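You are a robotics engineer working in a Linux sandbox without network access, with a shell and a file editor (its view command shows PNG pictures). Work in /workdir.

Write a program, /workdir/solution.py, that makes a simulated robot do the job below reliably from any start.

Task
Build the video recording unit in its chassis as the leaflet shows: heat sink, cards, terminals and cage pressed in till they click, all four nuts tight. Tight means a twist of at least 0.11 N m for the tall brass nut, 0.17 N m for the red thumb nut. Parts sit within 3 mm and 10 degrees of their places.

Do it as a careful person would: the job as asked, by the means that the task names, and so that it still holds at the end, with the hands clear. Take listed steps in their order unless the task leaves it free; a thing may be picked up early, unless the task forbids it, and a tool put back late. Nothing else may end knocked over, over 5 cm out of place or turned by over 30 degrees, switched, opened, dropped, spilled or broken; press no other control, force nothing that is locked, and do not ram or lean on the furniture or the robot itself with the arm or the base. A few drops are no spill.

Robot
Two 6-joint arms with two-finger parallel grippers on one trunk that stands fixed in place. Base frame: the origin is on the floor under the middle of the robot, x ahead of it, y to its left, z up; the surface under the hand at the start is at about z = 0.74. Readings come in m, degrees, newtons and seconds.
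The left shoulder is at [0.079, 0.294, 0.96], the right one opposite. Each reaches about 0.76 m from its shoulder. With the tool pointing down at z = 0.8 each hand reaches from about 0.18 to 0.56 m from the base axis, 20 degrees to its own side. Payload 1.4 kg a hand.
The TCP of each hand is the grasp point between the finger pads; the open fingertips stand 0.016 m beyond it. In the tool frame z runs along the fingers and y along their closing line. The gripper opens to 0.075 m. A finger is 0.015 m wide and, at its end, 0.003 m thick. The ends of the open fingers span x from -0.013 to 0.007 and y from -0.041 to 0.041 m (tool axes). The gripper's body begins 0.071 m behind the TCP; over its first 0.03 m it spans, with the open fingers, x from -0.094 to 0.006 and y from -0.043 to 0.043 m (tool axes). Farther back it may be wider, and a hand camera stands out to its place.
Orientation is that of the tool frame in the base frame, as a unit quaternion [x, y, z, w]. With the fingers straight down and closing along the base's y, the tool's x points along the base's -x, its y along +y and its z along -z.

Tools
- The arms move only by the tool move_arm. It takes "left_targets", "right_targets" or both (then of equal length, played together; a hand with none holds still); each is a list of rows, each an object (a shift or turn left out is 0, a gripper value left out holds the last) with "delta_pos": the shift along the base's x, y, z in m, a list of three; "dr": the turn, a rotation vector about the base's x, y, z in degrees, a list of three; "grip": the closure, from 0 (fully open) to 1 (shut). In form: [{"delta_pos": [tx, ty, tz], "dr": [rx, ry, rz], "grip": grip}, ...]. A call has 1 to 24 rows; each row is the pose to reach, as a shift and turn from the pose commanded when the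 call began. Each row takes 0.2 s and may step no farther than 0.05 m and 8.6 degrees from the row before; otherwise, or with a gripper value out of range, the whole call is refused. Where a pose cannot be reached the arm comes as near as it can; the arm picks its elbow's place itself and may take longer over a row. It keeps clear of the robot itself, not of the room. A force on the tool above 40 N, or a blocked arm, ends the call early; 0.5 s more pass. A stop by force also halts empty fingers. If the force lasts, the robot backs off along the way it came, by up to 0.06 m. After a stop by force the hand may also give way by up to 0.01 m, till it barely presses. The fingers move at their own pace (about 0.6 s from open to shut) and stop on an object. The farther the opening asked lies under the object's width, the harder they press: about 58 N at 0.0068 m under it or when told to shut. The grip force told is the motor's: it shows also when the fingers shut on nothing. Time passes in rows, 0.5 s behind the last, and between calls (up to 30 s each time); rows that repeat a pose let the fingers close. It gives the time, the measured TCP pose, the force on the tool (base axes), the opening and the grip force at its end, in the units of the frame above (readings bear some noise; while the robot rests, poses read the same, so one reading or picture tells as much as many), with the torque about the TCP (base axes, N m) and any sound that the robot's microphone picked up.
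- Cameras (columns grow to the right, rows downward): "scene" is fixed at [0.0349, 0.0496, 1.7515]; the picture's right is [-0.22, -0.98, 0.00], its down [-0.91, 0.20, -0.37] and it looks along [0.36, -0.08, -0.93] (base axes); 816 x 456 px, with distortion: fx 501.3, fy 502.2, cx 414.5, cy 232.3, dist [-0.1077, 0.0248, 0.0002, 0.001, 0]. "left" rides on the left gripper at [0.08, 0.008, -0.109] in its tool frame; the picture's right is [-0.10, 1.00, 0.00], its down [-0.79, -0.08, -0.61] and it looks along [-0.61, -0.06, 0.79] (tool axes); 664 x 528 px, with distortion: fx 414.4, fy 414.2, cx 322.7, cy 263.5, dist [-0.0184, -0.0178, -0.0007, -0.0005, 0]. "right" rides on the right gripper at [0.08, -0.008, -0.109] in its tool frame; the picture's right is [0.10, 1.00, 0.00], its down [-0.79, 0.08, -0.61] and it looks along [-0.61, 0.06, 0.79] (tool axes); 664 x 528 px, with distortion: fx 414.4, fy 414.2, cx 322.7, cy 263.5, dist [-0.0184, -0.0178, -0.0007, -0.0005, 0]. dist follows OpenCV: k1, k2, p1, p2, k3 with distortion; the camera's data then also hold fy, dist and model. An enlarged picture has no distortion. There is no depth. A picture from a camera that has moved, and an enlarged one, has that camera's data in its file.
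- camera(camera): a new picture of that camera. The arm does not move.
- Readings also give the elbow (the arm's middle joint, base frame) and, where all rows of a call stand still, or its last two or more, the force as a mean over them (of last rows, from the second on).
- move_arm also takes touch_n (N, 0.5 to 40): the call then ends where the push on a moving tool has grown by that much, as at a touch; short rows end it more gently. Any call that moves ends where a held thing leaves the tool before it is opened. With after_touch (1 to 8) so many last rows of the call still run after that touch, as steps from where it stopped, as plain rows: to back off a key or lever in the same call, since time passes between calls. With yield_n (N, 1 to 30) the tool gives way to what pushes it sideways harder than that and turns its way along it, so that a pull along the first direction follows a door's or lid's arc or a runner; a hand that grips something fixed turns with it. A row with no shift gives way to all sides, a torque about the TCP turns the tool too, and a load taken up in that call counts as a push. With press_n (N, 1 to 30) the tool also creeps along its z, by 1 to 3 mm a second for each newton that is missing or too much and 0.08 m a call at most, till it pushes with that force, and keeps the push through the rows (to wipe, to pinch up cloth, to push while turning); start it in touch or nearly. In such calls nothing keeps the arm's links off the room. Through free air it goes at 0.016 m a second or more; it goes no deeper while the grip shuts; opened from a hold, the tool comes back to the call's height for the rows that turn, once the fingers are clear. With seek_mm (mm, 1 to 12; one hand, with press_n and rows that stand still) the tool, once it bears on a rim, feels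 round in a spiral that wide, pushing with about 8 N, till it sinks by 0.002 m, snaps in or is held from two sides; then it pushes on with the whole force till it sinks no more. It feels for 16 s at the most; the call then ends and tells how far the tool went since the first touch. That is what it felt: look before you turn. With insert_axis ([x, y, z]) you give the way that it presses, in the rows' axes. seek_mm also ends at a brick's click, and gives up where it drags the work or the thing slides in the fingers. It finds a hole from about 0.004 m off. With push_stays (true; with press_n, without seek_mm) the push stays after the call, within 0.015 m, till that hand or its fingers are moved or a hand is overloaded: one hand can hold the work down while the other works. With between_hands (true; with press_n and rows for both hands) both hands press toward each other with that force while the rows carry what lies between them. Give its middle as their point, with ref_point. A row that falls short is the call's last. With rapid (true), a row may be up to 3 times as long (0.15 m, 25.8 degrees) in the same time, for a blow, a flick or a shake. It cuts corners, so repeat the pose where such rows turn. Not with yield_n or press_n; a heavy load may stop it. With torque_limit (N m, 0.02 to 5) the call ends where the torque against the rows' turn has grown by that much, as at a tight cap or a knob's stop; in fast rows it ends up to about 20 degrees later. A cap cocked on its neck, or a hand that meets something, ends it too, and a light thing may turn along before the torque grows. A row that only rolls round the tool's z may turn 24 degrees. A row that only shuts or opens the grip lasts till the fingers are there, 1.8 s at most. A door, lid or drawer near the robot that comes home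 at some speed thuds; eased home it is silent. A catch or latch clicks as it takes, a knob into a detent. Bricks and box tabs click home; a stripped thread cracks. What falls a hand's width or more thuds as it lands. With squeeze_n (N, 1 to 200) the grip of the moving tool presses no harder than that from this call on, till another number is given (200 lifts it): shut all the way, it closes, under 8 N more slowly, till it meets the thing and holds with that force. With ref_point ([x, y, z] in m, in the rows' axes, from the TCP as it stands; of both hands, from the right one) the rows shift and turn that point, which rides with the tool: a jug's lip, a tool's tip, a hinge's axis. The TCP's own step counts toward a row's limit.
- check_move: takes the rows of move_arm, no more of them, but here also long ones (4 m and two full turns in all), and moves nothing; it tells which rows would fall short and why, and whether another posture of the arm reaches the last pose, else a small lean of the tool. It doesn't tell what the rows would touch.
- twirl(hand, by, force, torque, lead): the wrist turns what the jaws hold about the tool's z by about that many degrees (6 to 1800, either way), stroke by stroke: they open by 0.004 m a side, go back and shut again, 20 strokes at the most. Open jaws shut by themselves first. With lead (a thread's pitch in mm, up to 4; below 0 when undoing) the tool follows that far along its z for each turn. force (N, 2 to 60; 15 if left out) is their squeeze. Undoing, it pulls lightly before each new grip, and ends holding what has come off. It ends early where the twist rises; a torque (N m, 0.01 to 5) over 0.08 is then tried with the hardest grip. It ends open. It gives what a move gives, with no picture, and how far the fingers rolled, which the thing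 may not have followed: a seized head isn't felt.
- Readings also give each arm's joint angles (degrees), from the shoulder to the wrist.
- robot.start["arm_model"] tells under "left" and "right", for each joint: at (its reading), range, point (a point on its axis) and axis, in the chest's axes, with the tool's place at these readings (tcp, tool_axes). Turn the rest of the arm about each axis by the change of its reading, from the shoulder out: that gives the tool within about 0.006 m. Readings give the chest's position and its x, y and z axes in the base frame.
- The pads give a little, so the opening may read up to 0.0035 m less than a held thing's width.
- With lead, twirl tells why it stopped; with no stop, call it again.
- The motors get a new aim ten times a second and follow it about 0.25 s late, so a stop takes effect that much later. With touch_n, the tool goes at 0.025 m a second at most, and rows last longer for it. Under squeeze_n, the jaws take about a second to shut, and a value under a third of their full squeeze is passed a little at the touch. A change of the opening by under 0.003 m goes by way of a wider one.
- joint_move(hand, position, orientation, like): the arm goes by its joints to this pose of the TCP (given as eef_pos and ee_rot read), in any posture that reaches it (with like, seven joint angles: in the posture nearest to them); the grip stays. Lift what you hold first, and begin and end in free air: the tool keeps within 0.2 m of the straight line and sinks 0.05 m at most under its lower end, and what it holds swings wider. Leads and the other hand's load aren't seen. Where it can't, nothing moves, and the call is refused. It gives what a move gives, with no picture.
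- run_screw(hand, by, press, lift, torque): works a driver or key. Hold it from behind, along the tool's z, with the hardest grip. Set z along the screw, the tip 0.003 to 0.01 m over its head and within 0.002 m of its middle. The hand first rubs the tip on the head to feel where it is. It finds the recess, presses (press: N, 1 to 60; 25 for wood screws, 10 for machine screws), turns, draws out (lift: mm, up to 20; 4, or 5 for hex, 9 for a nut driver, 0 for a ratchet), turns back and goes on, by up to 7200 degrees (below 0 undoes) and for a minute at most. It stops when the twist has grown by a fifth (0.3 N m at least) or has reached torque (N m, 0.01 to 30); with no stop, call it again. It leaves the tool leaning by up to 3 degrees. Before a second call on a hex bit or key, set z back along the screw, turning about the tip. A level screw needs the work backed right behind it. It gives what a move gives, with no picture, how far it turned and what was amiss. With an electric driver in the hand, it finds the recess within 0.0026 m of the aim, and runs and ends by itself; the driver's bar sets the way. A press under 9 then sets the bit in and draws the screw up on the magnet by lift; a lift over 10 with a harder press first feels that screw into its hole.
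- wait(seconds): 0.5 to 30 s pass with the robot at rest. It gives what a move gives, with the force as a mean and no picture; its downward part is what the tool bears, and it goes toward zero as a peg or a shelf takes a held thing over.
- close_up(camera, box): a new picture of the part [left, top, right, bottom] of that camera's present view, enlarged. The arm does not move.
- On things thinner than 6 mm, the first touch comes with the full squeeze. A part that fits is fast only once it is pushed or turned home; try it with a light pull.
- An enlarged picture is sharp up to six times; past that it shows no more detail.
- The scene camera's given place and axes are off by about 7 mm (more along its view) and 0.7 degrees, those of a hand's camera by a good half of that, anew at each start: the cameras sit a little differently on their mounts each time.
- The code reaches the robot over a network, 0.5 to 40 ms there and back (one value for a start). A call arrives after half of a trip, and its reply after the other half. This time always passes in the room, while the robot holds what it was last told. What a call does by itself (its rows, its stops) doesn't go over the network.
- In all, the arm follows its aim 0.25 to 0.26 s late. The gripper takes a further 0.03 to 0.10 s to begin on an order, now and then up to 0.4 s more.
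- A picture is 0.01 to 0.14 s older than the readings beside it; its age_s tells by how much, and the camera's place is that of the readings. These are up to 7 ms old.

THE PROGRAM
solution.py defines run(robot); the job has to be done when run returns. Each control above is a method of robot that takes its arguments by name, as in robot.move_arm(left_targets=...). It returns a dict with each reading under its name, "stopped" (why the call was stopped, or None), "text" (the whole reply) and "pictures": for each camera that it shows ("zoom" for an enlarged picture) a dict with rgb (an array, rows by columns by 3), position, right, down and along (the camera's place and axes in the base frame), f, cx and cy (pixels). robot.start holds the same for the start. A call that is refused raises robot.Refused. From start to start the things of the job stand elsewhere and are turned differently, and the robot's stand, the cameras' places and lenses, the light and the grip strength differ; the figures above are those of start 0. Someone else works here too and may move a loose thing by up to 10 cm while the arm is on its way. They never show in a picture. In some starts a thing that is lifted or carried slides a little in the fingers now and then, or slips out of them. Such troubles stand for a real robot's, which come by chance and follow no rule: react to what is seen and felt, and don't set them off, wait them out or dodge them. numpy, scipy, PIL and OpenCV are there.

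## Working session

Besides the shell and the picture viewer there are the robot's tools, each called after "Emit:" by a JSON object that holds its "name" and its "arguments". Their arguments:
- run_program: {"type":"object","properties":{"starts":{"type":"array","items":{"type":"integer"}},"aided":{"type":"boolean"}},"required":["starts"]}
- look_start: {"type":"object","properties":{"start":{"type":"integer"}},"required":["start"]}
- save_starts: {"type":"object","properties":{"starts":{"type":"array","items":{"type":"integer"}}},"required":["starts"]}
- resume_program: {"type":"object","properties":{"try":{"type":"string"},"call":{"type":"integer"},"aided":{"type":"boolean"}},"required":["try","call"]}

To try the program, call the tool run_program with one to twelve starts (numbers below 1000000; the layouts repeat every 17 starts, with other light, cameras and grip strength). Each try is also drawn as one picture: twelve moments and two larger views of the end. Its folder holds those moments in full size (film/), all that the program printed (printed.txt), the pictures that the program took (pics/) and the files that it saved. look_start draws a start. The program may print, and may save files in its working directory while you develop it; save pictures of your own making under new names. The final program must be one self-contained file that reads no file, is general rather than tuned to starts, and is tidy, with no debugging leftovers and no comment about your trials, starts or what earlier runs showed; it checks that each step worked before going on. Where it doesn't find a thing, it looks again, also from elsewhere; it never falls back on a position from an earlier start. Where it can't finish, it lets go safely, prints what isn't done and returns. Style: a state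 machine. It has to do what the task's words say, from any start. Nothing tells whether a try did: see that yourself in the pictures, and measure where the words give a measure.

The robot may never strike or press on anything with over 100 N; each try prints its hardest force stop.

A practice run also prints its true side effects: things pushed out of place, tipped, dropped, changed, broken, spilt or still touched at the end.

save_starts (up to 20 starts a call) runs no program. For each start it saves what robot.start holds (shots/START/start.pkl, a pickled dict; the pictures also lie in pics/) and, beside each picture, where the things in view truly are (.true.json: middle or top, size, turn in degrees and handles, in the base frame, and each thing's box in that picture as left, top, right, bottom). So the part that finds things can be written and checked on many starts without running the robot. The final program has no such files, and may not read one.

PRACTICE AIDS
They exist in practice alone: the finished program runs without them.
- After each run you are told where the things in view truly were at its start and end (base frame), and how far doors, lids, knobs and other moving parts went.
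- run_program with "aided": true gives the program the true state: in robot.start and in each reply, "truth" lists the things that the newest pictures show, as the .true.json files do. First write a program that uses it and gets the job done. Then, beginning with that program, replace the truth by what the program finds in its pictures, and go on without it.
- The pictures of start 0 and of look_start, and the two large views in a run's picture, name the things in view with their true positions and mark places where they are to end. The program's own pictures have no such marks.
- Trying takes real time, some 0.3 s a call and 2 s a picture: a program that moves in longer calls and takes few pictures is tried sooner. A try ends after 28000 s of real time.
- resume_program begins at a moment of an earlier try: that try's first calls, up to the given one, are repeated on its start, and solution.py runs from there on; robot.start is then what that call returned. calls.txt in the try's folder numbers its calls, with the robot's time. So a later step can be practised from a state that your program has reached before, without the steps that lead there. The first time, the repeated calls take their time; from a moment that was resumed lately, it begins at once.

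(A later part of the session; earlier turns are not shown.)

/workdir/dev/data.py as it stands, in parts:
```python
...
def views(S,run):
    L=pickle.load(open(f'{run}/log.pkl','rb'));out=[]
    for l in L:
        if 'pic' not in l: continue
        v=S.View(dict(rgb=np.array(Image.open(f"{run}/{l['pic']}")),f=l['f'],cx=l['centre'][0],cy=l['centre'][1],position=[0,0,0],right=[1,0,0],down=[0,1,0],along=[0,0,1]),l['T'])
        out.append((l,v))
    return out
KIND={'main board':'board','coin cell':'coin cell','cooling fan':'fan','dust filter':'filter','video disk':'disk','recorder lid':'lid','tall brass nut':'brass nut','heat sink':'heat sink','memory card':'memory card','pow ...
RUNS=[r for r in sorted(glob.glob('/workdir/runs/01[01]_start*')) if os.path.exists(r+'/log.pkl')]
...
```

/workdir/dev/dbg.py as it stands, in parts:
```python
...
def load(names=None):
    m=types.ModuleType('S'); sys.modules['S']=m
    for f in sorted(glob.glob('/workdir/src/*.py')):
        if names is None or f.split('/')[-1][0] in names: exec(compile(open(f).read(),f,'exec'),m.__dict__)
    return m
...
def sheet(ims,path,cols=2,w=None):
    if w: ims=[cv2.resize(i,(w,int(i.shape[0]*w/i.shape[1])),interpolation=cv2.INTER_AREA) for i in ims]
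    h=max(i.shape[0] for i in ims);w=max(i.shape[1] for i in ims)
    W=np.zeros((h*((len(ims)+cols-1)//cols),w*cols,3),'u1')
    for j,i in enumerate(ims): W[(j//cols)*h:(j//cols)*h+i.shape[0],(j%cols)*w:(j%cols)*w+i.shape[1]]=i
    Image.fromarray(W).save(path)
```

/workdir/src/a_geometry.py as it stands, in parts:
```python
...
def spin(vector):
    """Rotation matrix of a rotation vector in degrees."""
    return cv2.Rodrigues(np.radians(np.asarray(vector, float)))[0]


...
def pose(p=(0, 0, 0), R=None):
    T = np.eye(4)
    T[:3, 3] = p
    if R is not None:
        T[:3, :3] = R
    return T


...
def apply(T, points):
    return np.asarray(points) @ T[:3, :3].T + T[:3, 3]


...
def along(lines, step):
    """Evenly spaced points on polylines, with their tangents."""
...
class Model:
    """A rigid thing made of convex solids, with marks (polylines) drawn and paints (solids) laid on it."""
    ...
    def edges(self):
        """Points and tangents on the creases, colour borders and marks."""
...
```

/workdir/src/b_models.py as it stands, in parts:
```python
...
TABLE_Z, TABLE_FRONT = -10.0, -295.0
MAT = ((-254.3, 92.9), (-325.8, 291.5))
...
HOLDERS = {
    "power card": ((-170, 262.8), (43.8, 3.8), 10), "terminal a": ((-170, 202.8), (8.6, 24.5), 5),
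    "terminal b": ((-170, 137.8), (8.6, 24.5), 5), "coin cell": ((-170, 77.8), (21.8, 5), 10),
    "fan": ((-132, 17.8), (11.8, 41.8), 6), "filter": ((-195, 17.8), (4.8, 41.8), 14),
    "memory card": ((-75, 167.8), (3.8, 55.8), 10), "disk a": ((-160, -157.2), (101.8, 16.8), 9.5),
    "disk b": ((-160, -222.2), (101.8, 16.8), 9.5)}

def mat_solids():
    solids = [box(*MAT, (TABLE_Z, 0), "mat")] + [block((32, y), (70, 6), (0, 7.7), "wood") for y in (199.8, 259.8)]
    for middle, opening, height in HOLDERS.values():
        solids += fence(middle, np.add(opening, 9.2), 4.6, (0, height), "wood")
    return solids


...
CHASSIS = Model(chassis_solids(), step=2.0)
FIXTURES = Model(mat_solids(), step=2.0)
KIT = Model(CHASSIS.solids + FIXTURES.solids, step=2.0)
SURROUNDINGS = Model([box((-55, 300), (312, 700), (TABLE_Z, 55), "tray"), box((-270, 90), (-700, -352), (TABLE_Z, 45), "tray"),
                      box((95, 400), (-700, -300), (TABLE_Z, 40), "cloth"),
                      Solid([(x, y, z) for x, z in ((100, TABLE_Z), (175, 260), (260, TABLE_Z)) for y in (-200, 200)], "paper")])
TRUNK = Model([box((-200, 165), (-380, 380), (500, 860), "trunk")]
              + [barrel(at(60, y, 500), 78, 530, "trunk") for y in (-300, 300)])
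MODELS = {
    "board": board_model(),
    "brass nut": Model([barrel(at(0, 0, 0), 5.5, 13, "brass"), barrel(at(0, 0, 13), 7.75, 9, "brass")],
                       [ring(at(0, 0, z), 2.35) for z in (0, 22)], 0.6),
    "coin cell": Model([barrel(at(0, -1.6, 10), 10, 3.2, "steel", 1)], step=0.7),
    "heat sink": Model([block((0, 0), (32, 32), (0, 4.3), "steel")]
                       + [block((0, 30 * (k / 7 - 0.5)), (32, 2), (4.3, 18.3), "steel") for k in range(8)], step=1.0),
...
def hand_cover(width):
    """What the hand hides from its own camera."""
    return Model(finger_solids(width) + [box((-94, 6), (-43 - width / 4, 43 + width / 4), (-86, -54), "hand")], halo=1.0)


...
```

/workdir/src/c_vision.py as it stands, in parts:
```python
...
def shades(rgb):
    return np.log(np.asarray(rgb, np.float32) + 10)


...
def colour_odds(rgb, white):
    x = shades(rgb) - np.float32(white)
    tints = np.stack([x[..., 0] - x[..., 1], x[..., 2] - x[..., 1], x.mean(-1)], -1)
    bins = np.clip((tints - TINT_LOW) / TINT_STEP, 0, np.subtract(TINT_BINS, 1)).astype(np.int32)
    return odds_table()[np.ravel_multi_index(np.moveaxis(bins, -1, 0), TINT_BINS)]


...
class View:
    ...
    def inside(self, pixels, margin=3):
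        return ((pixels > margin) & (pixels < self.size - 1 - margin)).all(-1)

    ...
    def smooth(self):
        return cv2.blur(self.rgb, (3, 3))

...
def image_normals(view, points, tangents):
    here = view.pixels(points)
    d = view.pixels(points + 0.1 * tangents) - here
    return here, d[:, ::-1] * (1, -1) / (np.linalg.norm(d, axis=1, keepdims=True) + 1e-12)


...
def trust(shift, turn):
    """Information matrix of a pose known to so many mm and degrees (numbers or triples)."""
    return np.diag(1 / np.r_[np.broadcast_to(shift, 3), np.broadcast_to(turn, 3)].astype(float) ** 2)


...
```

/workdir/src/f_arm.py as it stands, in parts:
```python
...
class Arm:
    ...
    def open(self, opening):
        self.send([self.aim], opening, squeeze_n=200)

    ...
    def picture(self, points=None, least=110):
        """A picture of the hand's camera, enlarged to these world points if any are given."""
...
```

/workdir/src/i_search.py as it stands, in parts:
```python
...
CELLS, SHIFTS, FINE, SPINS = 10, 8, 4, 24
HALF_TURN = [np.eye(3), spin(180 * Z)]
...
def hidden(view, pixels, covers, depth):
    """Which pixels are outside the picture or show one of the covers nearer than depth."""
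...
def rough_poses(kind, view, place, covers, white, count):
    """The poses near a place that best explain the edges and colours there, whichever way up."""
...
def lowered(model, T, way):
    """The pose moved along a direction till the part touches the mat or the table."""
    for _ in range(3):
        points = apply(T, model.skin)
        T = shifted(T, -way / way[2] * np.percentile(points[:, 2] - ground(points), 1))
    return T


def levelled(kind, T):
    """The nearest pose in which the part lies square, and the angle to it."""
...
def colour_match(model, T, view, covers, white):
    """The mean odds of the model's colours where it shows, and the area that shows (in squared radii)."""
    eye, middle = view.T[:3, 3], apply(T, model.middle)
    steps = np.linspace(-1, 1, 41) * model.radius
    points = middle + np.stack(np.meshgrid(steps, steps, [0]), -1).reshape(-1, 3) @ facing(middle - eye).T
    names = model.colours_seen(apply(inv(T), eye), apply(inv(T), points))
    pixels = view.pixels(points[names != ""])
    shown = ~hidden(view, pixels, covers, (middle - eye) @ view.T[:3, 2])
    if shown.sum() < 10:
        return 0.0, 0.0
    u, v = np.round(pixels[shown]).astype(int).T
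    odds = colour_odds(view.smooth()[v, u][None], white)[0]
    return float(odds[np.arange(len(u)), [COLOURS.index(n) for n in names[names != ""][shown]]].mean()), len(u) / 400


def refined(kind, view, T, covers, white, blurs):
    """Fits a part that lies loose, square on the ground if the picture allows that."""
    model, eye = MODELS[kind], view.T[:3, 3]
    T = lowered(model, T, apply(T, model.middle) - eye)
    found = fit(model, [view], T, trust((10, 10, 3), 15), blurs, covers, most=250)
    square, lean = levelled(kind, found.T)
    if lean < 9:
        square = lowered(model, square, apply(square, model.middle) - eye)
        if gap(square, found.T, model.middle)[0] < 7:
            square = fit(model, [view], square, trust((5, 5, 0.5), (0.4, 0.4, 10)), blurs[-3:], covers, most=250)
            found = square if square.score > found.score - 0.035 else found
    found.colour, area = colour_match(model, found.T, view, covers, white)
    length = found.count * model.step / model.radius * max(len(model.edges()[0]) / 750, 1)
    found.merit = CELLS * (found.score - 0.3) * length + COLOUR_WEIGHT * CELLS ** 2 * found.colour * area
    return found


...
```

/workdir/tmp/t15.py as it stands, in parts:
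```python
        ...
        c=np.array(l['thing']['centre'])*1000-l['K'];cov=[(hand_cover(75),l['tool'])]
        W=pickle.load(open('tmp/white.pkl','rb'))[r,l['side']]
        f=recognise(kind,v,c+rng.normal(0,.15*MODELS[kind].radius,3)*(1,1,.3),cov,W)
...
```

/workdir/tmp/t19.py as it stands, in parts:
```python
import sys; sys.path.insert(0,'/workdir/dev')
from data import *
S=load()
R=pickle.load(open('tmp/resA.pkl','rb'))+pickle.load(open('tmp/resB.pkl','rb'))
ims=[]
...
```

View /workdir/tmp/a.png

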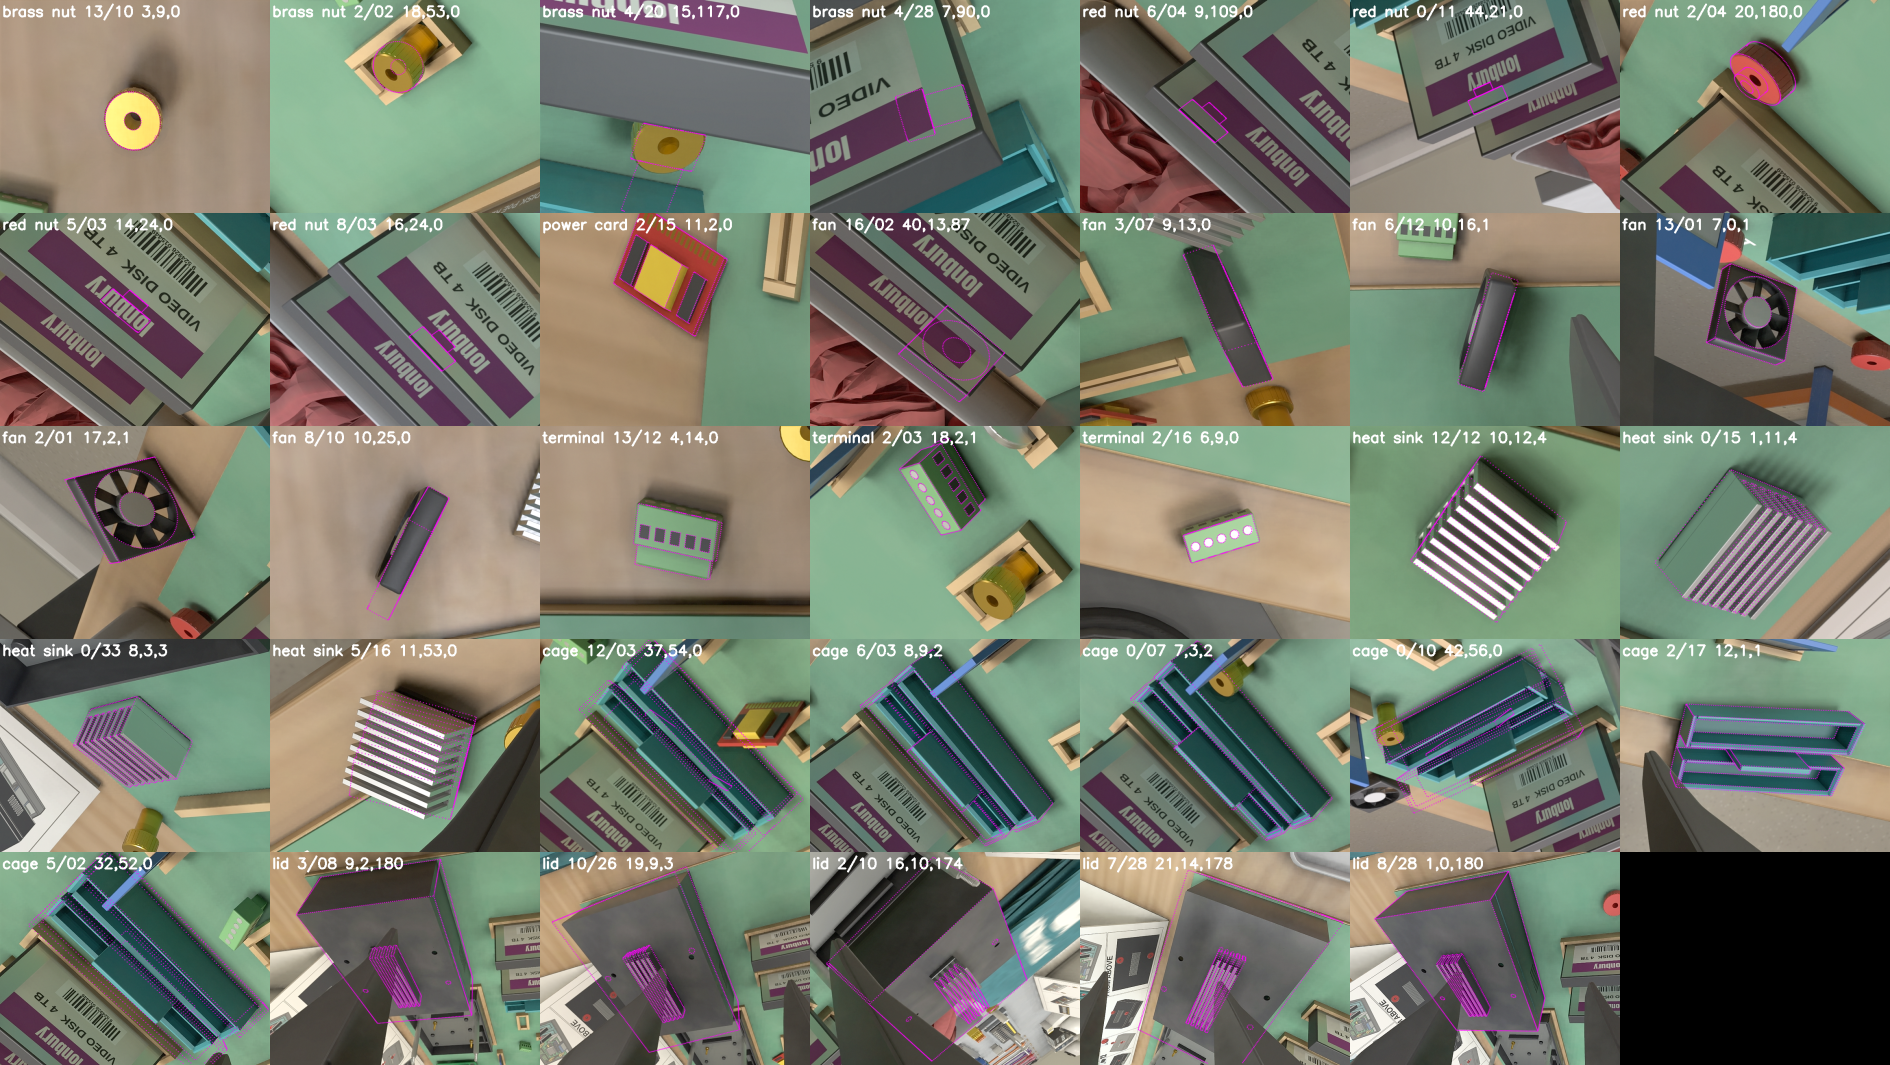

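```bash
cd /workdir; python - <<'E'
s=open('src/i_search.py').read()
a=s.index('def refined(')
s=s[:a]+'''def judged(model, found, view, covers, white):
    """Adds to a fit how well the colours agree, which share of the part shows, and a merit to compare fits by."""
    found.colour, area, found.shown = colour_match(model, found.T, view, covers, white)
    length = found.count * model.step / model.radius * max(len(model.edges()[0]) / 750, 1)
    found.merit = CELLS * (found.score - 0.3) * length + COLOUR_WEIGHT * CELLS ** 2 * found.colour * area
    return found


def refined(kind, view, T, covers, white):
    """Fits a part that lies loose, square on the ground if the picture allows that."""
    model, eye = MODELS[kind], view.T[:3, 3]
    blurs = tuple(np.geomspace(model.radius / CELLS, max(0.22, model.radius / 150), 5))
    T = lowered(model, T, apply(T, model.middle) - eye)
    found = fit(model, [view], T, trust((10, 10, 3), 15), blurs, covers, most=250)
    square, lean = levelled(kind, found.T)
    if lean < 25:
        square = lowered(model, square, apply(square, model.middle) - eye)
        square = fit(model, [view], square, trust((5, 5, 0.5), (0.4, 0.4, 10)), blurs[2 * (lean < 4):], covers, most=250)
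        found = square if square.score > found.score - 0.03 else found
    return judged(model, found, view, covers, white)


def right_way_round(view, T, covers):
    """The lid's pose or the same turned by half, whichever has the holes where the picture shows them."""
    def holes(T):
        p, t = along(MODELS["lid"].marks, 0.7)
        pixels, normals = image_normals(view, apply(T, p), t @ T[:3, :3].T)
        shown = ~hidden(view, pixels, covers, np.linalg.norm(apply(T, p[0]) - view.T[:3, 3]) - 30)
        shade = shades(view.rgb).mean(2)
        contrasts = []
        for ring_ in np.split(np.arange(len(p)), 2):
            if shown[ring_].all():
                (u, v), r = pixels[ring_].mean(0).round().astype(int), int(np.ptp(pixels[ring_], axis=0).max()) + 1
                around = shade[max(v - r, 0):v + r + 1, max(u - r, 0):u + r + 1]
                contrasts.append(np.abs(cv2.blur(around, (r // 3 + 1,) * 2) - np.median(around)).max())
        return min(contrasts, default=0.2)

    return max((T, T @ pose(R=HALF_TURN[1])), key=holes)


def recognise(kind, view, place, covers, white, guesses=()):
    """The best fit of a part near a place."""
    poses = [*guesses, *rough_poses(kind, view, place, covers, white, 7)]
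    best = max((refined(kind, view, T, covers, white) for T in poses), key=lambda found: found.merit)
    if kind == "lid":
        best.T = right_way_round(view, best.T, covers)
    return best
'''
s=s.replace('''the area that shows (in squared radii)."""''','''that area in squared radii and as a share."""''').replace("return 0.0, 0.0\n","return 0.0, 0.0, 0.0\n")
s=s.replace('''    return float(odds[np.arange(len(u)), [COLOURS.index(n) for n in names[names != ""][shown]]].mean()), len(u) / 400''','''    odds = odds[np.arange(len(u)), [COLOURS.index(n) for n in names[names != ""][shown]]]
    return float(odds.mean()), len(u) / 400, float(shown.mean())''')
open('src/i_search.py','w').write(s)
s=open('src/b_models.py').read()
s=s.replace('''FIXTURES = Model(mat_solids(), step=2.0)
KIT = Model(CHASSIS.solids + FIXTURES.solids, step=2.0)''','''FIXTURES = Model(holder_solids())
KIT = Model(CHASSIS.solids + FIXTURES.solids + [box(*MAT, (TABLE_Z, 0), "mat")], step=2.0)''')
s=s.replace('''def mat_solids():
    solids = [box(*MAT, (TABLE_Z, 0), "mat")] + [block''','''def holder_solids():
    solids = [block''')
open('src/b_models.py','w').write(s)
E
cat > src/j_bench.py <<'E'

# ------------------------------------------------------------------------------------------- what lies where

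# For each kind of part: how many there are, the colours that give it away and the least area (mm^2) of each.
SIGNS = {"lid": (1, {"black": 6000}), "board": (1, {"pcb": 1500}), "cage": (1, {"teal": 1500}),
         "disk": (2, {"label": 2000}), "filter": (1, {"blue": 100}), "memory card": (1, {"blue": 150}),
         "power card": (1, {"red": 40, "yellow": 40}), "fan": (1, {"black": 200}), "heat sink": (1, {"steel": 150}),
         "coin cell": (1, {"steel": 50}), "terminal": (2, {"green": 60}), "brass nut": (2, {"brass": 60}),
         "red nut": (2, {"red": 100})}
KEPT_IN = {"disk a": "disk", "disk b": "disk", "filter": "filter", "memory card": "memory card", "coin cell": "coin cell"}
FIELD = np.stack(np.meshgrid(np.arange(-315.0, 150, 2.5), np.arange(-365.0, 430, 2.5), [0.0], indexing="ij"), -1)[:, :, 0]
FIELD_CELL = 2.5


class Thing:
    """A part, its pose in the world (in the tool's frame while it is held) and the information on that pose."""

    def __init__(self, kind, T, info):
        self.kind, self.T, self.info, self.seated = kind, T, info, False

    @property
    def model(self):
        return MODELS[self.kind]

    @property
    def middle(self):
        return apply(self.T, self.model.middle)


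def silhouettes(view, covers):
    """The pixels that these models take up."""
    mask = np.zeros(view.size[::-1], np.uint8)
    for model, T in covers:
        local = inv(view.T) @ T
        for solid in model.solids:
            q = apply(local, solid.corners)
            front, behind = q[q[:, 2] > 15], q[q[:, 2] <= 15]
            if len(front):
                a, b = np.repeat(front, len(behind), 0), np.tile(behind, (len(front), 1))
                q = np.vstack([front, a + (b - a) * (a[:, 2:] - 15) / (a[:, 2:] - b[:, 2:])])
                cv2.fillConvexPoly(mask, cv2.convexHull((view.centre + view.f * q[:, :2] / q[:, 2:]).astype(np.int32)), 1)
    return cv2.dilate(mask, np.ones((7, 7))) > 0


def on_field(view, image, z):
    """A picture's values at the cells of the field, taken at that height; 0 outside the picture."""
    return cv2.remap(np.float32(image), np.float32(view.pixels(FIELD + z * Z)), None, cv2.INTER_LINEAR)


def leads(kind, view, odds, free):
    """The places where the colours of a kind of part show, the likeliest first."""
    model = MODELS[kind]
    z = min(model.high[2] / 2, 8 if model.radius < 60 else 40)
    size = int(1.3 * model.radius / FIELD_CELL) | 1
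    strength = np.min([cv2.boxFilter(on_field(view, np.clip(2.5 * odds[..., COLOURS.index(colour)] - 0.75, 0, 1) * free, z),
                                     -1, (size, size), normalize=False) * FIELD_CELL ** 2 / area
                       for colour, area in SIGNS[kind][1].items()], 0)
    strength = cv2.blur(strength, (size // 2 | 1,) * 2)
    places = []
    while strength.max() > 1 and len(places) < 4:
        place = FIELD[np.unravel_index(strength.argmax(), strength.shape)]
        places.append((place + z * Z, strength.max()))
        strength[np.linalg.norm(FIELD - place, axis=2) < 1.7 * model.radius] = 0
    return places
E
cat > tmp/t20.py <<'E'
import sys,time; sys.path.insert(0,'/workdir/dev')
from data import *
S=load();globals().update({k:v for k,v in S.__dict__.items() if not k.startswith('_')})
W=pickle.load(open('tmp/white.pkl','rb'))
R=pickle.load(open('tmp/resA.pkl','rb'))+pickle.load(open('tmp/resB.pkl','rb'))
from collections import defaultdict
st=defaultdict(lambda:[[],[],[]]);ims=[];t0=time.time();n=0
for r in RUNS:
    V=[(l,v) for l,v in views(S,r) if l['name']=='survey' and l['score']]
    K=V[0][0]['K'];tr={}
    for l,v in V:
        for t in l['truth']:
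            if t['name'] in KIND: tr[KIND[t['name']],tuple(np.round(t['centre'],2))]=t
    tr=[(k[0],np.array(t['centre'])*1000-K,t) for k,t in tr.items()]
    def P(kind,c,t):
        g=[x for x in R if x['run']==r and x['kind']==kind and x['ok'] and np.linalg.norm(apply(x['T'],MODELS[kind].middle)-c)<10]
        if g: return g[0]['T']
        Rm=spin((t['yaw']+90)*Z);return pose(c-Rm@MODELS[kind].middle,Rm)
    for l,v in V[1:]:
        odds=colour_odds(v.smooth(),W[r,l['side']]);n+=1
        cov=[(hand_cover(75),l['tool']),(CHASSIS,HERE),(SURROUNDINGS,HERE),(TRUNK,pose(-K)),(Model([box((-900,TABLE_FRONT-3),(-900,900),(-12,-10),'floor')]),HERE)]+[(MODELS[k],P(k,c,t)) for k,c,t in tr if k in KEPT_IN.values()]
        m=silhouettes(v,cov)
        for kind in SIGNS:
            if kind in KEPT_IN.values(): continue
            L=leads(kind,v,odds,~m)
            mine=[c for k,c,t in tr if k==kind]
            for c in mine:
                px=v.pixels(c)
                if v.inside(px,25) and not m[int(px[1]),int(px[0])] and np.linalg.norm(c-v.T[:3,3])<480:
                    s=max([s for p,s in L if np.linalg.norm(p-c)<1.2*MODELS[kind].radius],default=0);st[kind][0].append(s)
                    if not s: ims.append((kind+' miss',v,px))
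            for p,s in L:
                if not any(np.linalg.norm(p-c)<2*MODELS[kind].radius for c in mine):
                    st[kind][1].append(s)
                    if np.random.rand()<.08: ims.append((kind+' %.1f'%s,v,v.pixels(p)))
            m|=silhouettes(v,[(MODELS[k],P(k,c,t)) for k,c,t in tr if k==kind])
print(n,'views',time.time()-t0)
for k,(a,b,_) in st.items(): print(k,len(a),'true',np.percentile(a,[0,10,25,50]),'false',len(b),np.percentile(b or [0],[50,80,95,100]))
out=[]
for name,v,px in ims[:70]:
    im=cv2.getRectSubPix(v.rgb,(90,90),tuple(map(float,px)));im=cv2.resize(im,(180,180));cv2.putText(im,name,(2,14),0,.5,(255,255,0),1);out.append(im)
sheet(out,'tmp/a.png',10)
E
rm -f tmp/a.png; OMP_NUM_THREADS=1 python tmp/t20.py
```

```text
157 views 33.26750326156616
heat sink 35 true [3.38 5.   5.3  5.54] false 72 [1.46 2.21 5.4  7.04]
board 35 true [0.   1.79 2.1  2.44] false 0 [0. 0. 0. 0.]
fan 27 true [0.   2.03 2.39 3.1 ] false 61 [3.1  4.07 4.69 6.12]
terminal 77 true [1.18 2.39 2.99 4.23] false 28 [1.25 1.79 5.18 7.08]
brass nut 77 true [0.   2.51 3.4  3.73] false 12 [2.18 2.56 3.22 3.86]
power card 33 true [1.51 2.31 2.72 6.41] false 0 [0. 0. 0. 0.]
cage 48 true [1.41 2.24 2.49 2.83] false 0 [0. 0. 0. 0.]
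lid 25 true [1.32 2.04 2.56 2.77] false 0 [0. 0. 0. 0.]
red nut 28 true [2.18 2.51 2.76 2.88] false 17 [2.9  2.96 3.   3.04]
```

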